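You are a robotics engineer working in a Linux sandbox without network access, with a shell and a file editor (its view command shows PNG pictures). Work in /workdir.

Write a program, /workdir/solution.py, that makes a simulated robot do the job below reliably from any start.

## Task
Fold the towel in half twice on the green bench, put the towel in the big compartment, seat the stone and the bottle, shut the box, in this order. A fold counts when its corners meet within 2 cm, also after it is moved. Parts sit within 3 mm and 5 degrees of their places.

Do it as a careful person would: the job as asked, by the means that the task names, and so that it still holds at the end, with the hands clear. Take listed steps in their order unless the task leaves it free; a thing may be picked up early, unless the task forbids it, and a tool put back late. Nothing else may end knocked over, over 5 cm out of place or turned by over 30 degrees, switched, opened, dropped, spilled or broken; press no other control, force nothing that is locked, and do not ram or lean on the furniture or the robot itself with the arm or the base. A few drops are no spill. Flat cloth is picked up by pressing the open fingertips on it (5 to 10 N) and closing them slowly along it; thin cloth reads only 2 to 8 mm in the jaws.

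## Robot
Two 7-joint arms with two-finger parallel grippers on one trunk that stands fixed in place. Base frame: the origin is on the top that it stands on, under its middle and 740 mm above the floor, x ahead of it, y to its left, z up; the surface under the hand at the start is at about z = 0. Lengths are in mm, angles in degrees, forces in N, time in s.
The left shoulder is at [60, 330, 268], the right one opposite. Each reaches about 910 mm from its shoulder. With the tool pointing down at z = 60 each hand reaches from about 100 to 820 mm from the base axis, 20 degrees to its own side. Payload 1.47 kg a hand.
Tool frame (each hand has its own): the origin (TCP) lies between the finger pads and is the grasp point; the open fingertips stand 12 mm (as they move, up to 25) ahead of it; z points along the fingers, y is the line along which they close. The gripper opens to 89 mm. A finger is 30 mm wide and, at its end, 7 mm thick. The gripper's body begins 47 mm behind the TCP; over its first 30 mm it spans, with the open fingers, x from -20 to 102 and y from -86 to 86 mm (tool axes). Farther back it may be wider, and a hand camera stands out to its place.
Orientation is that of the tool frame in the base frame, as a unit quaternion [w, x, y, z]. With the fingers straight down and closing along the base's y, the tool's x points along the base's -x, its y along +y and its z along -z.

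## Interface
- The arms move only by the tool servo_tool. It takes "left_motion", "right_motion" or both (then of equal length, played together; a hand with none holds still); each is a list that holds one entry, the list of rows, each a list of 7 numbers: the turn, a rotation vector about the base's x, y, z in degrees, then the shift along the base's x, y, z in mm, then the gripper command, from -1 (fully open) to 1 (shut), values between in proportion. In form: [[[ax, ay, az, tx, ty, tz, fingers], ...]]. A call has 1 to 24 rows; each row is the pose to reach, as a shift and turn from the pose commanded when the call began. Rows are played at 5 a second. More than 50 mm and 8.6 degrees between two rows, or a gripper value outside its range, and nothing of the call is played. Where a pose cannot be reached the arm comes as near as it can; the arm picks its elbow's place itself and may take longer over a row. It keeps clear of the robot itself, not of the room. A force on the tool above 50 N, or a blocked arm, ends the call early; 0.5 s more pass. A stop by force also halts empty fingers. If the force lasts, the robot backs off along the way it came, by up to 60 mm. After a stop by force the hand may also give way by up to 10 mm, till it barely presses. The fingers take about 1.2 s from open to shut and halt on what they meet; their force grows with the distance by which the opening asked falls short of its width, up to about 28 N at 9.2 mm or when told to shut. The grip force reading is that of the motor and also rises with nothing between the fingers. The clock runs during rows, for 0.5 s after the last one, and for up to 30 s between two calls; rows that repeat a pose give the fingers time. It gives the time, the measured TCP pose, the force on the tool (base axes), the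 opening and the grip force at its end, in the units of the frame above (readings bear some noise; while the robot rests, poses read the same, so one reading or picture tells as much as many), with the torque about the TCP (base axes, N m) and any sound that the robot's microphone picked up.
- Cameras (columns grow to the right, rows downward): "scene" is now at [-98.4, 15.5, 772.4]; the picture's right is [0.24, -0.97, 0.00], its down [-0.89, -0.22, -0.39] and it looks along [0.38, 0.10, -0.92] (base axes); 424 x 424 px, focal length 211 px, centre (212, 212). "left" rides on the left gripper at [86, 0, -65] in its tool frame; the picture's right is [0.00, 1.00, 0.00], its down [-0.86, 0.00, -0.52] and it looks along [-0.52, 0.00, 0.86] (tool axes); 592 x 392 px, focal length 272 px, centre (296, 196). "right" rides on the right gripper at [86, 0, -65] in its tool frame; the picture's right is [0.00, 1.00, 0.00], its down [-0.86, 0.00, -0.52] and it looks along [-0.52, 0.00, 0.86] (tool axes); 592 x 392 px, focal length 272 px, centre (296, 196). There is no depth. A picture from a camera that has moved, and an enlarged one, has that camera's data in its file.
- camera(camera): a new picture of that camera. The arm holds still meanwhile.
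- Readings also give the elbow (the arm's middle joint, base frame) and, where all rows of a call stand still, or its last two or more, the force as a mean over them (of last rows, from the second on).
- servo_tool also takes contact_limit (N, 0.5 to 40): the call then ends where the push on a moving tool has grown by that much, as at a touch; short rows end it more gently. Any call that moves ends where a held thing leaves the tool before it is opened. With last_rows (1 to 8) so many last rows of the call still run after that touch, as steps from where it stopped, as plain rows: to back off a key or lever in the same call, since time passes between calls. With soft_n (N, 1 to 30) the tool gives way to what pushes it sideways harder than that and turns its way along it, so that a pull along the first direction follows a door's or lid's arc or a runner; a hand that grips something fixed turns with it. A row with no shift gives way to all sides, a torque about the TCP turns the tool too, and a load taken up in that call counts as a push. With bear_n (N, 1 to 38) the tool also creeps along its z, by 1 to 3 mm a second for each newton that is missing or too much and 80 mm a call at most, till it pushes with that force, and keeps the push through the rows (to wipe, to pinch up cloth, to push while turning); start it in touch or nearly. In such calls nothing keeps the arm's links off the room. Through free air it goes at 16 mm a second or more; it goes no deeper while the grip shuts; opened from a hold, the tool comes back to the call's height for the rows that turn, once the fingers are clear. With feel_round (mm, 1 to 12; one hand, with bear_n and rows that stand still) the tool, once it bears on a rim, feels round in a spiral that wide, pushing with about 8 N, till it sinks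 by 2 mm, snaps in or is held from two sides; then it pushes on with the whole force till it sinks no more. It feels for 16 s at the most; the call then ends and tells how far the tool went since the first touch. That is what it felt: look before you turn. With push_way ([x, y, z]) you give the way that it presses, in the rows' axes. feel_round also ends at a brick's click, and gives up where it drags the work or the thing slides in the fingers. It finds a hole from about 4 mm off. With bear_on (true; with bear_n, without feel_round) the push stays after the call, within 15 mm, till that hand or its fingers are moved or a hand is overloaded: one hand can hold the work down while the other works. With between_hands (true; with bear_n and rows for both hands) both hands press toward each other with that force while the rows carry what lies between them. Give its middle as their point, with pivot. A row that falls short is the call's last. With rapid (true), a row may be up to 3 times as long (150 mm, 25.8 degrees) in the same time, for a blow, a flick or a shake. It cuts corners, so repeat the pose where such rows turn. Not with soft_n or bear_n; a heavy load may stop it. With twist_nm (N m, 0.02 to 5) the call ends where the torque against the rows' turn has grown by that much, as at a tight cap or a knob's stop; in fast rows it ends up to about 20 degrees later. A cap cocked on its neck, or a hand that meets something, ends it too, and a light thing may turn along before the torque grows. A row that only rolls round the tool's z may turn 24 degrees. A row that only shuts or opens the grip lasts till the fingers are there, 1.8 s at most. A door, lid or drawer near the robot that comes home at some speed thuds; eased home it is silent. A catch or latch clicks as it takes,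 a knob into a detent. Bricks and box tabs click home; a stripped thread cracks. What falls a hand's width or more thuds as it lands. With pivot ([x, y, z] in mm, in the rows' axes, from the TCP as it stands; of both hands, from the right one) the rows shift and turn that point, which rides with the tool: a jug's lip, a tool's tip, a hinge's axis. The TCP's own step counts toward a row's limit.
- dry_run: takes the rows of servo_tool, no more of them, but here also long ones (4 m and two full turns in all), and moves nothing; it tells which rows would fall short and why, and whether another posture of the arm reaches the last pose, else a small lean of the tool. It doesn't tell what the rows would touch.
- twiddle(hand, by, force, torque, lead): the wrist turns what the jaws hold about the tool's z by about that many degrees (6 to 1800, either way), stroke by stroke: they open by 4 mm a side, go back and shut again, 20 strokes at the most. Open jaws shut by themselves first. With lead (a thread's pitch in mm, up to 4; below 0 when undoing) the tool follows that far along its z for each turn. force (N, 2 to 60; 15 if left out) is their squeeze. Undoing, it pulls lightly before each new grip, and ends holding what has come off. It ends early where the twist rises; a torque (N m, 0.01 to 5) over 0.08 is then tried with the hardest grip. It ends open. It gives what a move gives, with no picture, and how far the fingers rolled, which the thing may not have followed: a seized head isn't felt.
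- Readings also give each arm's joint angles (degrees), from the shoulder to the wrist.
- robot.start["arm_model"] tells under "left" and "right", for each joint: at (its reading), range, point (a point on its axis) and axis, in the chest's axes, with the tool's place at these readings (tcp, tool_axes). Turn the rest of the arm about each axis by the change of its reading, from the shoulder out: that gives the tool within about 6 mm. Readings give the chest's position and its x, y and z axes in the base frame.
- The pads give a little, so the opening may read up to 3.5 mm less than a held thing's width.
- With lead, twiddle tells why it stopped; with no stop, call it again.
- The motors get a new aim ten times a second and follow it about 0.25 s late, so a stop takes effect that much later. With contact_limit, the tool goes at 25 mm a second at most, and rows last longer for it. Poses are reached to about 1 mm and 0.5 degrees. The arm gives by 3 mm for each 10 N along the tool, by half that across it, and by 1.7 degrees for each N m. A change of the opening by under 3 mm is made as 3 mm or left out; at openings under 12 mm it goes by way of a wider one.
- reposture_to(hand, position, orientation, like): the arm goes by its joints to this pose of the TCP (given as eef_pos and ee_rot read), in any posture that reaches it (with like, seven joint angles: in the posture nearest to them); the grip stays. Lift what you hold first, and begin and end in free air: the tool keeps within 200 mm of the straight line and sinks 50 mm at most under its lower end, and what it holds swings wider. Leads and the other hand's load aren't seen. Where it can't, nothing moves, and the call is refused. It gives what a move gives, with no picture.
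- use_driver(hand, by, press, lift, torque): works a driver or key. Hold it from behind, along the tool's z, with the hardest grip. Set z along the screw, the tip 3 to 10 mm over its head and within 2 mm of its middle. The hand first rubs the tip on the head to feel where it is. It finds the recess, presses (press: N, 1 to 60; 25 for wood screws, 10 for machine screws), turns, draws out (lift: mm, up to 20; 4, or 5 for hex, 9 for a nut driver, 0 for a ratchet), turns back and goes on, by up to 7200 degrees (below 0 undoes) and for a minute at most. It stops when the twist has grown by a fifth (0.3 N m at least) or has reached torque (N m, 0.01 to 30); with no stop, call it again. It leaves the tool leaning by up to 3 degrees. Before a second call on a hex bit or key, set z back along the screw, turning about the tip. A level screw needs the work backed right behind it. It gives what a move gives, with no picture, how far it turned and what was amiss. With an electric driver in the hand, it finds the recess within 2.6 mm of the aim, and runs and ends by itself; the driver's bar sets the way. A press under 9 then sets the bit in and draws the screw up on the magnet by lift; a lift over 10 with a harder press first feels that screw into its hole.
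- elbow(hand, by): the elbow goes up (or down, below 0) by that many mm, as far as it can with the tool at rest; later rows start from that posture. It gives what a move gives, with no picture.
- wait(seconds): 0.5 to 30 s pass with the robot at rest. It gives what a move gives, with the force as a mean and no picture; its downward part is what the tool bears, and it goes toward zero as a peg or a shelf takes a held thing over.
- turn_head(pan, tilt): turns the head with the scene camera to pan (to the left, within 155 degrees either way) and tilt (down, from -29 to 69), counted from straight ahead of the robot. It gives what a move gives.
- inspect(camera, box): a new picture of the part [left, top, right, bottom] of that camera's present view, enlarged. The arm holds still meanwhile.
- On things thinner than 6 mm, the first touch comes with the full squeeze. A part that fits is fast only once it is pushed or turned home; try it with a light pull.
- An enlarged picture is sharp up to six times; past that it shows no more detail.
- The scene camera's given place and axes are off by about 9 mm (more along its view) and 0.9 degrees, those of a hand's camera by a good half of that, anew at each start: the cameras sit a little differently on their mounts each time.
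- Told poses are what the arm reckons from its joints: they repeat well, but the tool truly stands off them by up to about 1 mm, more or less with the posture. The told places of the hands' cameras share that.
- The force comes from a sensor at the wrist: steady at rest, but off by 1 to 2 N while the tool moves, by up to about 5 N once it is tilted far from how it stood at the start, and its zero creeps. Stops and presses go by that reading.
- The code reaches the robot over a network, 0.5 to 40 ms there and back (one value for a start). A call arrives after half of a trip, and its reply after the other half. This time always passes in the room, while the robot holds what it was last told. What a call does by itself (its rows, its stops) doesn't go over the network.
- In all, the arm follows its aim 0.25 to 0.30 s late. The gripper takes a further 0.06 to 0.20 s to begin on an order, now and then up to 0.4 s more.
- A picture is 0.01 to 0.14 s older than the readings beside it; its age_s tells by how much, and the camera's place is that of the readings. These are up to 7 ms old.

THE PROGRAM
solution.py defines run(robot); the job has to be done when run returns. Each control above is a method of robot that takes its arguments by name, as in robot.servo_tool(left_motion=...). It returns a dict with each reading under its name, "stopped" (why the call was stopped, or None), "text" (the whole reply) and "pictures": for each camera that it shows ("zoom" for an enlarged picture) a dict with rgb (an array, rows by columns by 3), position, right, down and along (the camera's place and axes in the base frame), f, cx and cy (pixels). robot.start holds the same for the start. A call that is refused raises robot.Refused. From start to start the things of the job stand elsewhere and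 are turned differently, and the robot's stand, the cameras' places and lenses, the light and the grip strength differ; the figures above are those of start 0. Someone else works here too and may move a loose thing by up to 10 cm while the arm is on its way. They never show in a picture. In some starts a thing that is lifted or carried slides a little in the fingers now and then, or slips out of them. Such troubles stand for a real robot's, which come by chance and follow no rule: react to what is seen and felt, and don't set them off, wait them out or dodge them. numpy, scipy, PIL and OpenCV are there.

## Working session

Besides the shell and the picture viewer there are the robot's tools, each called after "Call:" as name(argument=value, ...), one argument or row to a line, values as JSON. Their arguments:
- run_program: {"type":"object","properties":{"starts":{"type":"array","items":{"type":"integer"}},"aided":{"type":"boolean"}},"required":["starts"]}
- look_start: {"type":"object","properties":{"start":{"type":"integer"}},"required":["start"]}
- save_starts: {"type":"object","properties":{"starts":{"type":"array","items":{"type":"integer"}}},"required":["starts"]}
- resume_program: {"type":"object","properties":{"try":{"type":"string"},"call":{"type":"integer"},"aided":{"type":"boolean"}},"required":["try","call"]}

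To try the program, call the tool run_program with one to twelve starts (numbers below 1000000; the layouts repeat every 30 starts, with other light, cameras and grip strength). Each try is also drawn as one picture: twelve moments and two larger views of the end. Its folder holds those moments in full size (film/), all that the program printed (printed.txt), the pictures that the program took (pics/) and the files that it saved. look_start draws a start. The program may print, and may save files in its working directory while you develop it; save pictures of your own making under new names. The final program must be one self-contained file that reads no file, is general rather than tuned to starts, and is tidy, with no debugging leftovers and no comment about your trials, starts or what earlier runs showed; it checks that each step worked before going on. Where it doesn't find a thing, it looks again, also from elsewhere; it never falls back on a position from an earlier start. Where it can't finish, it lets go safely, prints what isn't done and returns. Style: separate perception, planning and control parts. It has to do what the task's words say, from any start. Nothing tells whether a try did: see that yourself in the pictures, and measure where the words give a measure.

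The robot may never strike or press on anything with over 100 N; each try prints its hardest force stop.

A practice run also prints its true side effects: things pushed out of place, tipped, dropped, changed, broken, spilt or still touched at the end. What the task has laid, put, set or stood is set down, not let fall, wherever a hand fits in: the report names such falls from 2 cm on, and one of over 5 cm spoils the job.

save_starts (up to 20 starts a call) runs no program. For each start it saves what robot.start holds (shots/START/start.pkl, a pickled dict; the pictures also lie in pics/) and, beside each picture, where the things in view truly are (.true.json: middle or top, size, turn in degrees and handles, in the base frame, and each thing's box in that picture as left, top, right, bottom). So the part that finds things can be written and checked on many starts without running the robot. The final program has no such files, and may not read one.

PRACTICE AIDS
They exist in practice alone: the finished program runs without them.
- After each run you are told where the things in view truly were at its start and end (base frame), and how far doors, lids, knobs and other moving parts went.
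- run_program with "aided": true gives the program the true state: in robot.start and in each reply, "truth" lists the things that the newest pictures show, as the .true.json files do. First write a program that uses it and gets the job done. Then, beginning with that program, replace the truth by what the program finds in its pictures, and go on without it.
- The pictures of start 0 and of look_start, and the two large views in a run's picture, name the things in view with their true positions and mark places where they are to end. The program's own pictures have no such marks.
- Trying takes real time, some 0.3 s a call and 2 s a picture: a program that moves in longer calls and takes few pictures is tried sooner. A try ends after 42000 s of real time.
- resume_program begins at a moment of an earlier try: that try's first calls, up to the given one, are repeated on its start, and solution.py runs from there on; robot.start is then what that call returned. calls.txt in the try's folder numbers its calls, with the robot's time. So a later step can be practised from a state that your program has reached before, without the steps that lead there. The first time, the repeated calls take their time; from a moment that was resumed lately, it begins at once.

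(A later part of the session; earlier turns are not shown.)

```bash
cd /workdir && cat src/j_folder.py src/k_job.py
```

```text
class Folder:
    """Handles the towel. `stroke` is the last one that laid it down, at the frame `station`; that is None once its folds are spoilt."""

    FOUR_LAYERS, TIP_REACHES = (3.9, 8.0), ((14.5, 14.5), (18.5, 9.0), (9.0, 18.5))

    def __init__(self, place, packer):
        self.place, self.arms, self.eyes, self.packer = place, place.arms, place.eyes, packer
        self.planner = StrokePlanner(place.room, place.things["box"])
        self.stance = self.state = self.stroke = self.station = self.middle = None
        self.failed_bites, self.shifts_made = [], 0

    @property
    def hands(self):
        return [jaw.hand for jaw in self.stance]

    @property
    def joints(self):
        return {hand: self.arms.joints(hand) for hand in self.hands}

    @property
    def holding(self):
        return [self.arms.holds_cloth(hand) for hand in self.hands]

    @property
    def loose(self):
        return {name: thing.prism for name, thing in self.place.things.items() if name in SEATS}

    def _check_grip(self):
        if not all(self.holding):
            raise Trouble("the towel is not in the fingers")

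    def _see(self, hand):
        return Towel([self.eyes.look(hand)], self.place.bench)

    def _play(self, states, openings=None, **options):
        openings = [self.arms.opening[self.hands[0]]] * len(states) if openings is None else openings
        paths = {jaw.hand: [jaw.pose(state[index], max(opening, 3.0)) for state, opening in zip(states, openings)]
                 for index, jaw in enumerate(self.stance)}
        touched = self.arms.play(paths, dict.fromkeys(paths, openings), lenient=True, **options)
        self.state = states[-1].copy()
        return touched

    def _glide(self, states, step, settle=0, **options):
        return self._play([*glide([self.state, *states], step), *[states[-1]] * settle], **options)

    def _at_height(self, height):
        return np.c_[self.state[:, :3], np.full(len(self.state), height), self.state[:, 4]]

    def _tip_height(self):
        return self.arms.pose(self.hands[0]).outward([0, 0, tip_length(0.0)])[2]

    def _choose(self, holds):
        """The best course for one of the holds, with the loose things taken out of its way."""
        place = self.place
        covered = [name for name, prism in self.loose.items() if place.towel.depth_inside(prism.centre) > 0]
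        spots = self.failed_bites + [self.loose[name].centre for name in covered] * 3
        holds = [replace(hold, cost=hold.cost + 25 * sum(norm(bite[:2] - spot) < 35 for bite in hold.bites for spot in spots))
                 for hold in holds]
        for course in self.planner.courses(holds, place.towel, self.loose, self.shifts_made):
            approach = plan_approach(course, place.room.without(*SEATS))
            if approach is not None:
                for name in SEATS:
                    if name not in covered:
                        self._clear(name, course)
                return course, approach
        raise Trouble("the hands do not get at the towel")

    def _clear(self, name, course):
        place = self.place
        berth = BERTH[name] if course.stroke.kind in ("spread", "pinch") else BERTH[name] / 4
        for _ in range(6):
            if name not in place.things or course.sweeps(place.towel, place.things[name].prism.lattice(15)).min() > berth:
                return
            with contextlib.suppress(Trouble):
                place.measure(name)
                self.packer.put_aside(name, lambda thing: plan_parking(thing, course, place.towel, place.room))

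    def _touch(self, frames, rub, floor=0.0):
        """Brings the fingertips down on the cloth. Returns the force and the moment on the hand just before."""
        self._glide([rub.state(frames, rub.first, floor + 44.0)], 20.0, settle=3)
        idle = self.arms.load(self.hands[0])
        self._glide([rub.state(frames, rub.first, floor + 4.0)], 6.0, contact_limit=6.0)
        if (self.arms.pose(self.hands[0]).point - self.stance[0].pose(self.state[0], rub.first).point)[2] > 14:
            raise Trouble("the fingers met something under the towel")
        return idle

    def _level(self, frames, rub, idle):
        """Tilts a jaw till both of its fingers press. Returns the rub with that tilt."""
        for _ in range(4):
            self._play([rub.state(frames, rub.first, 2.0)] * 4, bear_n=rub.force)
            force, moment = self.arms.load(self.hands[0]) - idle
            moment = moment + np.cross(tip_length(rub.first) * UP, force)
            on_heel = moment[:2] @ left_of(direction(frames[0, 2])) / max(force[2], 2.0) / (rub.first / 2 + 3.5)
            note("level", rub.trim, on_heel, force[2])
            if abs(on_heel) < 0.4:
                break
            rub = replace(rub, trim=rub.trim - np.degrees(0.6 * np.clip(on_heel, -1.2, 1.2) / (rub.first + 7)))
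        return rub

    def _rub(self, frames, rub, floor=0.0):
        self._play([rub.state(frames, opening, floor + 4.0) for opening in rub.openings], rub.openings, bear_n=rub.force)

    def _hover(self, frame, rub, height):
        self._glide([rub.state(frame[None], rub.first, height)], 30.0)
        self._play([self.state], [rub.first])

    def _wipe(self, frame, rub, floor=0.0):
        """Pins the cloth with one finger and strokes it flat with the other."""
        self._hover(frame, rub, 70.0)
        self._touch(frame[None], rub, floor + 2.0)
        self._rub(frame[None], rub, floor + 2.0)
        self._glide([self._at_height(90.0)], 20.0)

    def _feel(self, frame, floor):
        """Pats a spot with the shut fingertips. Returns how far over the height `floor` they come to rest."""
        over = PAT.state(frame[None], 0.0, floor + 24.0)
        self._glide([PAT.state(frame[None], 0.0, self.state[0, 3]), over], 20.0, settle=2)
        self._glide([self._at_height(floor + 4.0)], 6.0, contact_limit=4.0)
        self._play([self._at_height(self._tip_height())] * 7, bear_n=PAT.force)
        height = self._tip_height() - floor
        self._glide([over], 20.0)
        return height

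    def _find_stack(self, stroke, guess, floor):
        """Looks at the four tips from over the cloth. Returns the stack's frame."""
        self._hover(placed(guess, 0.0, 75.0 * stroke.side * (self.stance[0].side != stroke.side)), PAT, 95.0)
        towel = Towel([self.eyes.look(self.hands[0])], self.place.bench, floor + 3.0, "box" if floor else "bench")
        return placed(towel.square_corner(*stroke.tips(guess)), 0.0, 0.0, -45 * stroke.side)

    def _check_tips(self, stroke, stack, floor, bare):
        """Feels whether all four layers reach to the stack's corner. `bare` is what the fingers felt without cloth."""
        tw("tips", stack)
        layers = [self._feel(placed(stack, ahead - 7.0, stroke.side * (aside - 15.0)), floor) - bare for ahead, aside in self.TIP_REACHES]
        self._glide([self._at_height(90.0)], 20.0); peek2("felt", self); tw("felt", stack); note("FELT", stroke.side, bare, *layers)
        meet = any(self.FOUR_LAYERS[0] < thickness < self.FOUR_LAYERS[1] for thickness in layers)
        self._glide([self._at_height(90.0)], 20.0)
        if not meet:
            self.station = None
            raise Trouble("the corners of the towel do not meet")

    def _aim_stow(self, course):
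        """Checks both folds before the stack is taken up. Returns the frames for the bite."""
        stroke, guess = course.stroke, stack_at(course.carry[0][0], course.stroke)
        stack = self._find_stack(stroke, guess, 0.0)
        if norm(stack - guess) > 12:
            raise Trouble("the towel is not where it was")
        self._check_tips(stroke, stack, 0.0, self._feel(placed(stack, -16.0), 0.0))
        bite = stroke.frames(stack, STACK_BITE[0])[0]
        self._hover(bite, BITES["stow"], 75.0)
        return placed(bite, np.median(self._see(self.hands[0]).edge(bite, (-15, 15))[:, 0]) + STACK_BITE[0])[None]

    def _aim_pinch(self, course):
        """Looks at the corner from just over it. Returns the frames for the pinch."""
        bite, way = course.carry[0][0, :3], course.stroke.side
        tip = placed(bite, -PINCH_ROOM, -way * PINCH_INSET, 45 * way)
        corner = self._see(self.hands[0]).corner_near(tip[:2], tip[2], 15.0)
        if corner is None:
            raise Trouble("the towel is not where it was")
        frame = next(hold.bites[0] for hold in pinching_holds(corner.frame, corner.spread) if hold.stroke == course.stroke)
        tw(f"pinch {corner.point - tip[:2]} {corner.spread:.0f} {wrap(frame[2] - bite[2]):.0f}", frame)
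        return np.r_[frame[:2], bite[2] + wrap(frame[2] - bite[2])][None]

    def _take_hold(self, course, approach):
        arms, place, rub, (jaw,) = self.arms, self.place, BITES[course.stroke.kind], course.stance
        place.rest(other(jaw.hand))
        place.rise(jaw.hand)
        arms.grip({jaw.hand: rub.first})
        place.go(jaw.hand, approach)
        self.stance, self.state = course.stance, course.carry[0] + [0, 0, 0, 75.0, 0]
        arms.move({jaw.hand: jaw.pose(self.state[0], rub.first)}, step=20.0, settle=1)
        aim = {"pinch": self._aim_pinch, "stow": self._aim_stow}.get(course.stroke.kind)
        frames = aim(course) if aim else course.carry[0][:, :3]
        idle = self._touch(frames, rub)
        if not place.towel.is_seen_by(self.eyes.look(jaw.hand)):
            raise Trouble("the towel is not where it was")
        if course.stroke is not SHIFT:
            self._rub(frames, self._level(frames, rub, idle) if course.stroke.kind in ("flip", "stow") else rub)
            self._play([self.state] * 3)
            if course.stroke.kind == "stow" and arms.width(jaw.hand) > 9.5:
                note("CHEW", arms.width(jaw.hand))
                self._play([self.state] * 6, [arms.width(jaw.hand) + 7] * 2 + [0.0] * 4)
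            peek2("bitten", self); tw("bitten", frames[0])
            note("bitten", [(arms.width(hand), arms.reply[hand + "_gripper_force"]) for hand in self.hands])
            self._check_grip()
            if max(map(arms.width, self.hands)) > 20:
                raise Trouble("the fingers hold more than cloth")

    def _slide(self, course):
        """Slides the towel over the bench."""
        start = course.carry[0][0, :3]
        self._play([self._at_height(2.0)] * 3, bear_n=6.0)
        self._glide(course.lay, 12.0, settle=1, bear_n=6.0)
        self.middle = moved(np.r_[self.place.towel.prism.centre, 0.0], start, course.station)[:2]
        self.station = None if self.station is None else moved(self.station, start, course.station)
        self.shifts_made += 1

    def _release(self, stroke):
        """Opens the jaws, rising so that a tilted one does not dig in, and lifts them off."""
        (opening, back, up), parts = stroke.release, np.linspace(0, 1, 11)[1:]
        rises = np.abs(np.sin(np.radians(self.state[0, 4]))) * opening / 2 * parts + up * parts ** 1.7
        self._play([np.c_[placed(self.state, -back * part), self.state[:, 3:] + (rise, 0.0)] for part, rise in zip(parts, rises)], opening * parts)
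        self._glide([self._at_height(85.0)], 15.0)

    def _lift(self, course):
        """Lifts what was bitten; lays it back if a layer of the halved towel stays behind."""
        if course.stroke.kind == "flip":
            bite, way = course.carry[0][0, :3], course.carry[1:12]
            self._glide(way, 32.0, settle=2)
            patch = Rect(bite[:2], bite[2], (16.0, 16.0)).lattice(4)
            behind = share_of(self.eyes.look(self.hands[0]), "towel", at_height(patch, 1.0))
            tw(f"peeled {behind:.2f}", bite)
            if behind > 0.5:
                self._glide(way[::-1], 24.0)
                self._play([BITES["flip"].state(bite[None], opening, 10.0) for opening in range(0, 56, 11)], range(0, 56, 11))
                raise Trouble("a layer of the towel stayed behind")
        else:
            self.station = None
        if course.stroke.kind == "stow":
            self._glide(course.carry[1:3], 32.0, settle=3); peek2("paged", self); tw("paged", course.carry[0][0])
        self._glide(course.carry[{"flip": 12, "stow": 3}.get(course.stroke.kind, 1):], 32.0, settle=2)

    def _spread(self, course):
        """Draws the hanging towel out over the bench."""
        self._glide(course.lay, 20.0, settle=1)
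        self._check_grip()
        self._release(SPREAD)
        return SPREAD, course.station

    def _aim_halving(self, station):
        """The station that suits the corners on the bench, or None unless the hands' cameras show both lying flat."""
        sights = [self._see(hand) for hand in self.hands]
        corners = [next(filter(None, (towel.corner_near(tips[:2], tips[2], 80.0) for towel in towels)), None)
                   for tips, towels in zip(HALVE.tips(station), (sights, sights[::-1]))]
        note("resting", [c and (Rect(station[:2], station[2], (0, 0)).inward(c.point), round(c.spread), round(c.merit, 2)) for c in corners]); tw("resting", station)
        if None in corners or abs(norm(corners[0].point - corners[1].point) - TOWEL_SIDE) > 12:
            return None
        left, right = (corner.point for corner in corners)
        return np.r_[(left + right) / 2, station[2] + wrap(heading(left_of(right - left)) - station[2])]

    def _stretch(self):
        """Moves the hands apart till the hem between them is taut. Returns how far apart they are then."""
        apart, tensions = at_height(unit(self.state[:, :2] - self.state[::-1, :2]), 0.0), []
        for _ in range(16):
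            self._play([self.state + np.c_[1.25 * apart, np.zeros((2, 2))]] * 3)
            tensions.append(-np.mean([self.arms.force(hand) @ way for hand, way in zip(self.hands, apart)]))
            if tensions[-1] - min(tensions[-4:]) > 1.0:
                break
        note("SPAN", norm(self.state[0, :2] - self.state[1, :2]), np.round(tensions, 1))
        return norm(self.state[0, :2] - self.state[1, :2]) - 2.0

    def _spread_from_air(self, hand, top):
        """Draws out on the bench a towel that hangs from a hand near `top`."""
        jaw, state = Jaw(hand, SIDES[hand]), np.array([[*top[:2], 180.0, 420.0, 20.0]])
        self.place.steer(hand, jaw.pose(state[0]))
        self.stance, self.state = (jaw,), state
        course = self.planner.onward(SPREAD, self.stance, [state], self.joints, self.loose, dread=20.0)
        if course is None:
            raise Trouble("there is no room to lay the towel down")
        self._lift(course)
        return self._spread(course)

    def _halve(self, pinch):
        """Lays the lower half on the bench and the held corners on its corners."""
        unfurler = Unfurler(self.place, pinch.meeting)
        try:
            depth = unfurler.unfurl()
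        except Trouble:
            return self._spread_from_air(unfurler.give_up(), pinch.meeting.top)
        return self._halve2(pinch.sequel, pinch.meeting.runner, depth)

    def _halve2(self, course, runner, depth):
        stash(self, course, depth)
        self.stance, self.state = course.stance, course.carry[0]
        self.arms.move({jaw.hand: jaw.pose(state) for jaw, state in zip(self.stance, self.state)}, step=20.0, settle=2, lenient=True)
        inset = TOWEL_SIDE - HOLDER_GRIP[1] - self._stretch()
        grips = [(depth, inset) if hand == runner else HOLDER_GRIP for hand in self.hands]
        states = halving_states(course, course.station, grips)
        self._glide([spanned(state, norm(states[0][0, :2] - states[0][1, :2])) for state in course.carry[1:-1]] + states[:1], 28.0, settle=5)
        peek2("hang", self)
        for tries_left in (2, 1, 0):
            self._glide(states[1:5], 22.0, settle=1)
            self._check_grip()
            peek2("lay", self)
            station = self._aim_halving(course.station)
            if station is not None or not tries_left:
                break
            self._glide([states[2], states[1] + [0, 0, 0, 40, 0]], 28.0, settle=5)
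        station = course.station if station is None else station
        for key, step in ((5, 18.0), (6, 16.0), (7, 10.0)):
            self._glide([halving_states(course, station, grips)[key]], step, settle=1)
            self._check_grip()
            better = self._aim_halving(station) if key == 5 else None
            station = station if better is None else better
        peek2("down", self); tw("down", station)
        self._play([self.state] * 4, [5.0, 10.0, 14.0, 14.0])
        self._glide([np.c_[placed(self.state, -22.0), self.state[:, 3:] + (2.0, 0.0)]], 6.0)
        self._glide([self._at_height(70.0)], 15.0)
        peek2("off", self); tw("halved", station)
        return HALVE, station

    def _flip(self, course):
        """Lays the held end on the other one, as far from its tips as it was bitten, and wipes it flat."""
        stroke, hand = course.stroke, self.hands[0]
        self._check_grip()
        end = np.r_[self._see(hand).square_corner(*stroke.tips(course.station))[:2], course.station[2]]
        short, (_, height, tilt) = (course.carry[0][0, :2] - course.station[:2]) @ direction(end[2]) + 29.0, stroke.way[-1]
        self._glide([stroke.state(placed(end, 0.0, -3.0 * stroke.side), -short - back, height + up, tilt) for back, up in ((15, 28), (0, 0))], 14.0, settle=1)
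        self._check_grip()
        peek2("landed", self); tw("landed", end)
        self._release(stroke)
        peek2("released", self); tw("released", end)
        self._wipe(placed(end, -85.0, 45.0 * stroke.side), WIPES["flip"])
        peek2("flipped", self); tw("wiped", end)
        return stroke, placed(end, -stroke.length)

    def _stow(self, course):
        """Lays the stack in the box, draws it to its place, wipes it flat and checks its corners."""
        stroke, station = course.stroke, course.station
        self._check_grip()
        peek2("carried", self); tw("carried", self.state[0])
        self._glide(course.lay, 16.0, settle=1)
        self._release(stroke)
        stack = self._find_stack(stroke, station, BOX_FLOOR)
        peek2("loosed", self); tw("loosed", station)
        if norm(stack - station) > 45:
            raise Trouble("the towel did not come down flat")
        if norm(stack - station) > DRAG_FROM:
            start, goal = (stroke.frames(frame, 70.0)[0] for frame in (stack, station))
            self._hover(start, PAT, 70.0)
            self._touch(start[None], PAT, BOX_FLOOR + 4.0)
            self._play([self._at_height(self._tip_height())] * 6, bear_n=2.0)
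            self.state = self._at_height(self._tip_height())
            self._glide([PAT.state(goal[None], 0.0, self.state[0, 3])], 4.0, settle=1, bear_n=2.0)
            self._glide([self._at_height(50.0)], 20.0)
        self._wipe(placed(station, 83.0, 45.0 * stroke.side), WIPES["stow"], BOX_FLOOR)
        stack = self._find_stack(stroke, station, BOX_FLOOR)
        self._check_tips(stroke, stack, BOX_FLOOR, self._feel(placed(station, 12.0, -29.5 * stroke.side), HULLS["box"][:, 2].max()))
        return stroke, station

    def let_go(self):
        """Opens the fingers close over whatever is under them and takes the hands up."""
        arms = self.arms
        if not self.stance:
            return
        hands, self.stance = [hand for hand in HANDS if hand in self.hands or arms.holds_cloth(hand)], None
        for hand in hands:
            if arms.holds_cloth(hand) and arms.aim[hand].point[2] > 60:
                with contextlib.suppress(Trouble):
                    arms.move({hand: arms.aim[hand].at(50.0)}, step=10.0, lenient=True, contact_limit=6.0)
        if min(arms.opening[hand] for hand in hands) < 30:
            arms.grip(dict.fromkeys(hands, 56.0), rows=4)
        middle = np.mean([arms.aim[hand].point for hand in hands], axis=0)
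        with contextlib.suppress(Trouble):
            arms.move({hand: arms.aim[hand].shifted(max(100 - middle[2], 1.0) * UP) for hand in hands}, step=20.0, lenient=True)
            arms.move({hand: arms.aim[hand].shifted(25 * UP + 20 * unit(arms.aim[hand].point - middle)) for hand in hands}, lenient=True)

    @property
    def stowed(self):
        return self.station is not None and self.stroke.kind == "stow"

    def check_inside(self):
        """Looks whether all of the towel lies in the compartment."""
        place = self.place
        compartment = compartment_of(place.measure("box"))
        towel = Towel([place.look_at(at_height(compartment.centre, 20.0))], place.bench, BOX_FLOOR + 5.0)
        note("INSIDE", compartment.distance(towel.outline).max(), towel.area)
        if compartment.distance(towel.outline).max() > 10:
            self.station = None

    def find_holds(self):
        """Looks at the towel. Returns the holds that take it further: to the next fold if the last one is good."""
        place, kind = self.place, self.stroke and self.stroke.kind
        near, self.middle = self.middle, None
        towel = place.find_towel(near)
        if towel.overlaps(place.things["box"].prism):
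            place.look_round(place.things["box"])
            self.planner = StrokePlanner(place.room, place.things["box"])
            return plucking_holds(towel)
        holds = folded_holds(towel, self.stroke, self.station) if self.station is not None and kind in ("halve", "flip") else []
        return holds or (plucking_holds(towel) if kind == "flip" else unfolding_holds(towel))

    def make(self, holds):
        """Makes the stroke of the best of these holds, or slides the towel to where it can be made."""
        course, approach = self._choose(holds)
        note("COURSE", course.stroke, course.stance, course.cost, course.carry[0][:, :3].round().tolist(), course.station)
        self.failed_bites += list(course.carry[0][:, :2])
        try:
            self._take_hold(course, approach)
            if course.stroke is SHIFT:
                self._slide(course)
            else:
                self._lift(course)
                self.stroke, self.station = {"pinch": self._halve, "flip": self._flip, "stow": self._stow, "spread": self._spread}[course.stroke.kind](course)
                self.middle, self.shifts_made = self.stroke.middle(self.station), 0
            self.failed_bites = []
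        finally:
            self.let_go()


# ======================================================================================
# The job
# ======================================================================================

def pack_towel(place, packer):
    folder = Folder(place, packer)
    for _ in range(48):
        persist(lambda: folder.make(folder.find_holds()), 8)
        if folder.stowed:
            place.towel = None
            persist(folder.check_inside, 3)
        if folder.stowed:
            return
    raise Trouble("its folds did not come out neat")


def run(robot):
    place = Workplace(robot)
    packer = Packer(place)
    steps = {"find the things": lambda: persist(place.survey, 3),
             "fold the towel and put it in the box": lambda: pack_towel(place, packer),
             "seat the stone": lambda: persist(lambda: packer.seat("stone"), 12),
             "seat the bottle": lambda: persist(lambda: packer.seat("bottle"), 12),
             "shut the box": lambda: persist(lambda: packer.seat("lid"), 12)}
    for index, step in enumerate(steps.values()):
        try:
            step()
        except Trouble as trouble:
            print(f"Not done: {'; '.join(list(steps)[index:])} ({trouble}).")
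            break
    with contextlib.suppress(Trouble):
        place.rest(*HANDS)
```

```bash
cd /workdir && cat src/a_head.py src/d_towel.py
```

```text
"""Fold the towel twice, pack the cleaning kit and shut its box.

Lengths are in mm and angles in degrees, in the robot's base frame, unless a name says otherwise.
The file has four parts: perception (pictures to poses), planning (poses to motions),
control (motions to robot calls) and the job, which ties them together step by step.
"""
import contextlib
import copy
import itertools
import re
from dataclasses import dataclass, field, replace
from functools import cached_property

import cv2
import numpy as np
from scipy import ndimage
from scipy.optimize import least_squares
from scipy.spatial.transform import Rotation

HANDS = ("left", "right")
SIDES = {"left": 1, "right": -1}
UP = np.array([0.0, 0.0, 1.0])
FULL_OPENING = 89.0


class Trouble(Exception):
    """A step did not work out; the caller may look again and retry."""


# ======================================================================================
# Geometry shared by all parts
# ======================================================================================

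def other(hand):
    return HANDS[hand == "left"]


def unit(vector):
    vector = np.asarray(vector, float)
    return vector / np.maximum(np.linalg.norm(vector, axis=-1, keepdims=True), 1e-9)


def norm(vector):
    return np.linalg.norm(vector, axis=-1)


def heading(vector):
    vector = np.asarray(vector, float)
    return np.degrees(np.arctan2(vector[..., 1], vector[..., 0]))


def direction(angle):
    angle = np.radians(angle)
    return np.stack([np.cos(angle), np.sin(angle)], -1)


def left_of(vector):
    vector = np.asarray(vector, float)
    return np.stack([-vector[..., 1], vector[..., 0]], -1)


def wrap(angle, period=360.0):
    return (angle + period / 2) % period - period / 2


def at_height(xy, z):
    xy = np.asarray(xy, float)[..., :2]
    return np.concatenate([xy, np.broadcast_to(z, xy.shape[:-1])[..., None]], -1)


def placed(frames, along, across=0.0, turned=0.0):
    """The frames that lie ahead of and to the left of the given ones. A frame on the bench is (x, y, facing)."""
    ahead = direction(frames[..., 2])
    return np.concatenate([frames[..., :2] + along * ahead + across * left_of(ahead), frames[..., 2:3] + turned], -1)


def moved(frame, origin, goals):
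    """Where a frame gets to if it goes along with one that moves from `origin` to `goals`."""
    return placed(goals, *Rect(origin[:2], origin[2], (0, 0)).inward(frame), frame[2] - origin[2])


def turn(axis, angle):
    """Rotation matrices about the axis 0, 1 or 2, for one angle or an array of angles."""
    angle = np.radians(angle)
    i, j = (axis + 1) % 3, (axis + 2) % 3
    matrix = np.zeros(np.shape(angle) + (3, 3))
    matrix[..., axis, axis] = 1.0
    matrix[..., i, i] = matrix[..., j, j] = np.cos(angle)
    matrix[..., j, i] = np.sin(angle)
    matrix[..., i, j] = -matrix[..., j, i]
    return matrix


def turn_vector(matrix):
    return Rotation.from_matrix(matrix).as_rotvec(degrees=True)


def turn_matrix(vector):
    return Rotation.from_rotvec(vector, degrees=True).as_matrix()


FINGERS_DOWN = np.diag([-1.0, 1.0, -1.0])


def tool_axes(yaw, pitch=0.0, roll=0.0):
    """Fingers down with the camera on the side opposite to `yaw`; a positive pitch leans the wrist that way too."""
    return turn(2, yaw) @ turn(0, roll) @ turn(1, pitch) @ FINGERS_DOWN


def tip_length(opening):
    """How far the fingertips stand ahead of the tool's origin; the fingers swing on links of 55 mm."""
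    return np.sqrt(55.0 ** 2 - (opening / 2 - 9.0) ** 2) - 30.0


@dataclass
class Pose:
    point: np.ndarray
    axes: np.ndarray

    def shifted(self, shift):
        return Pose(self.point + shift, self.axes)

    def at(self, z):
        return Pose(at_height(self.point, z), self.axes)

    def outward(self, local):
        return self.point + np.asarray(local, float) @ self.axes.T

    def inward(self, points):
        return (np.asarray(points, float) - self.point) @ self.axes

    def then(self, local):
        return Pose(self.point + (self.axes @ local.point[..., None])[..., 0], self.axes @ local.axes)

    def __getitem__(self, index):
        return Pose(self.point[index], self.axes[index])

    def inverse(self):
        return Pose(-self.point @ self.axes, self.axes.T)


@dataclass
class Rect:
    """An upright prism on the bench: a rectangle with its first side along `yaw`, grown all round by `rim`."""
    centre: np.ndarray
    yaw: float
    size: tuple
    height: float = 0.0
    rim: float = 0.0

    def outward(self, local):
        local = np.asarray(local, float)
        along = direction(self.yaw)
        return self.centre + local[..., :1] * along + local[..., 1:2] * left_of(along)

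    def inward(self, points):
        along = direction(self.yaw)
        return (np.asarray(points, float)[..., :2] - self.centre) @ np.stack([along, left_of(along)], 1)

    def corners(self):
        return self.outward(np.array([[1, 1], [-1, 1], [-1, -1], [1, -1]]) * (np.array(self.size) / 2 + self.rim))

    def lattice(self, spacing):
        steps = [np.linspace(-side / 2, side / 2, int(side / spacing) + 2) for side in self.size]
        return self.outward(np.stack(np.meshgrid(*steps), -1).reshape(-1, 2))

    def distance(self, points):
        """Signed distance from the outline, negative inside."""
        along, across = np.moveaxis(np.abs(self.inward(points)) - np.array(self.size) / 2, -1, 0)
        return np.sqrt(along.clip(0) ** 2 + across.clip(0) ** 2) + np.maximum(along, across).clip(max=0) - self.rim


def disc(centre, radius, height=0.0):
    return Rect(np.asarray(centre, float)[:2], 0.0, (0.0, 0.0), height, radius)


def bounding_rect(points, height=0.0):
    centre, size, yaw = cv2.minAreaRect(np.asarray(points, np.float32)[:, :2].copy())
    if size[0] < size[1]:
        size, yaw = size[::-1], yaw + 90
    return Rect(np.array(centre), yaw, size, height)


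def cuboid(length, width, low, high):
    return np.array(list(itertools.product((-length / 2, length / 2), (-width / 2, width / 2), (low, high))))


def drum(radius, low, high):
    return np.concatenate([at_height(radius * direction(np.arange(0, 360, 15)), z) for z in (low, high)])


# ======================================================================================
# The things of the job and the fixed parts of the robot
# ======================================================================================

BOTTLE_BODY, BOTTLE_CAP = drum(13.9, 0, 30.5), drum(6.9, 35, 44.3)
HULLS = {"box": cuboid(202, 264, 0, 62), "shut box": cuboid(202, 264, 0, 67), "lid": cuboid(202, 264, 6, 11),
         "stone": cuboid(75, 25, 0, 25), "bottle": np.r_[BOTTLE_BODY, BOTTLE_CAP]}
KNOB = drum(15, 11, 39)
BOX_WALL, BOX_FLOOR, INSERT_TOP = 7.0, 6.0, 20.0
COMPARTMENT = Rect(np.array([0.0, -31.0]), 0.0, (188.0, 188.0))
SEATS = {"stone": (37.6, 88.15, 8.0), "bottle": (-50.05, 89.9, 8.0), "lid": (0.0, 0.0, 56.0)}
POCKETS = {"stone": cuboid(76.6, 26.4, 12, 12) + SEATS["stone"], "bottle": drum(14.8, 12, 12) + SEATS["bottle"]}
TOWEL_SIDE = 300.0
SHOULDER = {"left": np.array([60.0, 330.0, 268.0]), "right": np.array([60.0, -330.0, 268.0])}
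FEET = [disc((x, side * 330), radius, height) for x, radius, height in ((60, 63, 14), (60, 50, 268), (-15, 25, 60))
        for side in (1, -1)] + [disc((0, 0), 46, 100)]


@dataclass
class Thing:
    """A rigid thing; its pose is that of the middle of its underside."""
    name: str
    pose: Pose

    @property
    def upright(self):
        return self.pose.axes[2, 2] > 0.9

    @property
    def yaw(self):
        return float(heading(self.pose.axes[:, 0 if self.upright else 2]))

    @property
    def prism(self):
        points = self.pose.outward(np.r_[HULLS[self.name], KNOB] if self.name == "lid" else HULLS[self.name])
        return bounding_rect(points, points[:, 2].max())

    @property
    def centre(self):
        return self.prism.centre

    @property
    def floor(self):
        """The height of what it rests on."""
        return self.pose.point[2] - (0.0 if self.upright else 14.0)

    @property
    def skin(self):
        """Points all over its top and its underside."""
        low = self.pose.outward(HULLS[self.name])[:, 2].min()
        return np.concatenate([at_height(self.prism.lattice(45), z) for z in (low, self.prism.height)])


def standing(xy, yaw, z=0.0):
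    return Pose(at_height(xy, z), turn(2, yaw))


def lying(xy, yaw, z=0.0):
    """The pose of the bottle on its side, with its middle over `xy` and its cap towards `yaw`."""
    return Pose(at_height(xy - 22.5 * direction(yaw), z + 14.0), turn(2, yaw) @ turn(1, 90))


# ======================================================================================
# Perception: the towel
# ======================================================================================

def blurred(image, width):
    return cv2.GaussianBlur(image, (0, 0), float(width))


def grain_of(view, point):
    """The fine pattern that a view shows on things as far away as `point`, with the same contrast all over."""
    pixel = view.pixel_size(point)
    shade = np.log(view.rgb @ np.float32([1.0, 0.6, 0.0]) + 8)
    grain = blurred(shade, 0.7 / pixel) - blurred(shade, 2.5 / pixel)
    return grain / np.sqrt(blurred(grain ** 2, 2.0 / pixel) + 1e-6)


class Relief:
    """The height of what lies on a part of the bench: that at which the grain of several views agrees."""

    LEVELS = np.arange(-6.0, 56.0)

    def __init__(self, views, grid):
        self.grid = grid
        grains = [grain_of(view, at_height(grid.points.mean((0, 1)), 0.0)) for view in views]
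        shown = ([grid.show(view, grain, level) for view, grain in zip(views, grains)] for level in self.LEVELS)
        accord = np.array([np.mean([a * b for a, b in itertools.combinations(sheets, 2)], axis=0) for sheets in shown])
        bare = np.all([grid.show(view, view.material("bench"), 0.0) > 0.99 for view in views], axis=0)
        near, wide = (np.array([blurred(sheet, width / grid.cell) for sheet in accord]) for width in (3.0, 7.0))
        smooth = ndimage.gaussian_filter1d(near + ndimage.maximum_filter1d(wide, 5, axis=0), 0.8, axis=0)
        peak = smooth[1:-1].argmax(0) + 1
        below, best, above = (np.take_along_axis(smooth, peak[None] + step, 0)[0] for step in (-1, 0, 1))
        heights = self.LEVELS[peak] + np.clip((above - below) / np.maximum(4 * best - 2 * below - 2 * above, 1e-6), -1, 1)
        self.heights = ndimage.median_filter(heights, 5) - self._ground(accord, ndimage.binary_erosion(bare, iterations=6))

    def _ground(self, accord, bare):
        """The plane on which the bare bench seems to lie."""
        offsets = self.grid.points - self.grid.points.mean((0, 1))
        terms, sectors = at_height(offsets / 300, 1.0), heading(offsets) // 30
        patches = [patch for patch in (bare & (sectors == sector) for sector in range(-6, 6)) if patch.sum() > 300]
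        profiles = [accord[:13, patch].mean(1) for patch in patches]
        levels = [np.average(self.LEVELS[:13], weights=(profile - 0.6 * profile.max()).clip(1e-9)) for profile in profiles]
        rows = np.reshape([terms[patch].mean(0) for patch in patches], (-1, 3))
        return terms @ least_squares(lambda plane: np.r_[rows @ plane - levels, 0.2 * plane], np.zeros(3), loss="soft_l1", f_scale=0.4).x

    def at(self, points):
        return self.grid.read(self.heights, points)


def crossing(first, second):
    """Where the straight lines through two runs of points meet."""
    (a, u), (b, v) = ((points.mean(0), np.linalg.svd(points - points.mean(0))[2][0]) for points in (first, second))
    return a + u * np.linalg.lstsq(np.stack([u, -v], 1), b - a, rcond=None)[0][0]


@dataclass
class Corner:
    """A corner of the towel's outline; `merit` is near 1 if it is shaped like one of the cloth's own, lying flat."""
    index: int
    point: np.ndarray
    inward: float
    spread: float
    merit: float

    @property
    def frame(self):
        return np.r_[self.point, self.inward]


class Towel:
    """The towel as some views show it from above. Its outline, at the height `level`, runs anticlockwise with a point every millimetre."""

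    def __init__(self, views, bench, level=1.5, ground="bench"):
        self.views = views
        grid = Grid(bench.centre, np.ptp(bench.corners(), axis=0) / 2, 1.25)
        bare, cover = (np.any([grid.show(view, view.material(name), level) > 0.5 for view in views], axis=0) for name in (ground, "towel"))
        cover = ndimage.binary_opening(cover & ~bare & (bench.distance(grid.points) < -8), iterations=2)
        contours = cv2.findContours(ndimage.binary_dilation(cover).astype(np.uint8), cv2.RETR_EXTERNAL, cv2.CHAIN_APPROX_NONE)[0]
        self.area = max(map(cv2.contourArea, contours), default=0.0) * grid.cell ** 2
        if self.area < 3000:
            raise Trouble("the towel is not in view")
        points = ndimage.gaussian_filter1d(grid.place(max(contours, key=cv2.contourArea)[::-1, 0]), 1.5, axis=0, mode="wrap")
        lengths = np.r_[0, np.cumsum(norm(np.diff(points, axis=0)))]
        self.outline = np.stack([np.interp(np.arange(0, lengths[-1]), lengths, values) for values in points.T], -1)
        self.prism = bounding_rect(self.outline, 50.0)
        self.free = grid.read(bare, self.outline - 4 * direction(self.inward(np.arange(len(self.outline)), 4))) > 0.5

    @cached_property
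    def relief(self):
        low, high = self.outline.min(0), self.outline.max(0)
        return Relief(self.views[:3], Grid((low + high) / 2, (high - low) / 2 + 40, 1.1))

    def at(self, index):
        return self.outline[np.asarray(index, int) % len(self.outline)]

    def inward(self, index, reach=15):
        return heading(left_of(self.at(index + reach) - self.at(index - reach)))

    def depth_inside(self, point):
        return cv2.pointPolygonTest(self.outline.astype(np.float32), tuple(map(float, point[:2])), True)

    def thinness(self, frame):
        """Near 1 if the cloth round a frame is a single layer on the bench."""
        patch = Rect(frame[:2], frame[2], (22.0, 26.0)).lattice(4)
        return 1 / (1 + (max(np.percentile(self.relief.at(patch), 60) - 2.5, 0.0) / 3.5) ** 2)

    def bend(self, index, reach):
        return wrap(self.inward(index + reach // 2 + 2, reach // 2) - self.inward(index - reach // 2 - 2, reach // 2))

    def straight_run(self, index, way):
        """How far the outline runs straight from a corner on, forwards (way 1) or backwards (-1)."""
        for length in range(20, 320, 5):
            points = self.at(index + way * np.arange(5, length))
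            if np.abs((points - points[0]) @ left_of(unit(points[-1] - points[0]))).max() > 1.5 + length / 50:
                break
        return length - 5

    def smooth_run(self, index, way):
        """How far the outline runs from a corner on before it has a kink, as where an edge dives under a fold."""
        lengths = np.arange(25, 320)
        return int(lengths[(np.abs(self.bend(index + way * lengths, 10)) > 33) | (lengths == 319)][0])

    @cached_property
    def corners(self):
        bends = self.bend(np.arange(len(self.outline)), 16)
        corners = []
        for index in np.flatnonzero((bends > 45) & (bends == ndimage.maximum_filter1d(bends, 31, mode="wrap"))):
            runs = [self.straight_run(index, way) for way in (-1, 1)]
            legs = [self.at(index + way * np.arange(5, min(run, 45))) for way, run in zip((-1, 1), runs)]
            point, ways = crossing(*legs), [unit(leg[-1] - leg[0]) for leg in legs]
            angle = np.degrees(np.arccos(ways[0] @ ways[1]))
            faults = [(angle - 90) / (14 if angle > 90 else 40), max(norm(point - self.at(index)) - 3, 0) / 6,
                      *(max(1 - run / 50, 0) for run in runs), 3 * (1 - self.free.take(index + np.arange(-30, 31), mode="wrap").mean())]
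            corners.append(Corner(index, point, heading(sum(ways)), angle, 1 / (1 + np.square(faults).sum())))
        return sorted(corners, key=lambda corner: -corner.merit)

    def corner_near(self, point, inward, reach):
        """The corner that lies near a point and opens about that way, or None."""
        return next((corner for corner in self.corners if corner.merit > 0.1
                     and norm(corner.point - point) < reach and abs(wrap(corner.inward - inward)) < 30), None)

    def seen_from(self, frame):
        return Rect(frame[:2], frame[2], (0, 0)).inward(self.outline)

    def edge(self, frame, lanes):
        """The points, in a frame, at which the cloth begins ahead of it and between two lines to its left."""
        points = self.seen_from(frame)
        facing = np.abs(wrap(self.inward(np.arange(len(points)), 6) - frame[2])) < 50
        chosen = self.free & facing & (points[:, 1] > min(lanes)) & (points[:, 1] < max(lanes))
        if chosen.sum() < 8:
            raise Trouble("an edge of the towel is not where it should be")
        return points[chosen]

    def square_corner(self, guess):
        """The frame at which the outermost edges of the layers would meet; like the `guess`, it faces into the cloth between them."""
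        for _ in range(2):
            ahead = [np.percentile(self.edge(placed(guess, 0.0, 0.0, 45 * side), (-5 * side, -65 * side)) @ (1, -0.05 * side), 15) for side in (1, -1)]
            guess = placed(guess, (ahead[0] + ahead[1]) / np.sqrt(2), (ahead[0] - ahead[1]) / np.sqrt(2))
        return guess

    def overlaps(self, prism):
        return (prism.distance(self.outline) < -10).sum() > 40

    def is_seen_by(self, view):
        """Whether a later view still shows the outline where it was."""
        shift = 8 * direction(self.inward(np.arange(len(self.outline))))
        inner, outer = (view.project(at_height(self.outline + side * shift, 1.5)) for side in (1, -1))
        towel, bench = view.material("towel"), view.material("bench")
        right, wrong = view.sample(towel, inner) * view.sample(bench, outer), view.sample(bench, inner)
        return right @ self.free + 10 > 0.7 * wrong @ self.free


class HemGauge:
    """Tells from views of a hand's side how deep a hem runs between its nearly shut fingers."""

    def __init__(self, view, tool):
        """Finds the near fingertip, as a grey block with cloth on three sides; `fit` is near 1 if it is clearly seen."""
        pattern = np.ones((49, 18), np.float32)
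        pattern[6:43, 6:] = -1
        fits = cv2.matchTemplate(self._cloth(view, tool), pattern / pattern.size, cv2.TM_CCORR)[:, 10:30]
        self.row, self.column = np.add(np.unravel_index(fits.argmax(), fits.shape), (43, 16))
        self.fit = fits.max()

    @staticmethod
    def _cloth(view, tool):
        """The plane between the fingers in millimetres, from ahead of their tips backwards: 1 for cloth, -1 for grey."""
        ahead, aside = np.meshgrid(np.arange(50.0, -45.0, -1), np.arange(-50.0, 45.0))
        pixels = view.project(tool.outward(np.stack([aside, 0 * aside, ahead], -1)))
        return np.clip(6 * (view.sample(view.colours[..., 0], pixels) - 0.52), -1, 1)

    def depth(self, view, tool):
        """How much of the far finger the cloth hides."""
        strip = self._cloth(view, tool)[self.row + 3:self.row + 12, self.column:].mean(0)
        return float(np.r_[0, np.cumsum(strip)].argmax())
```

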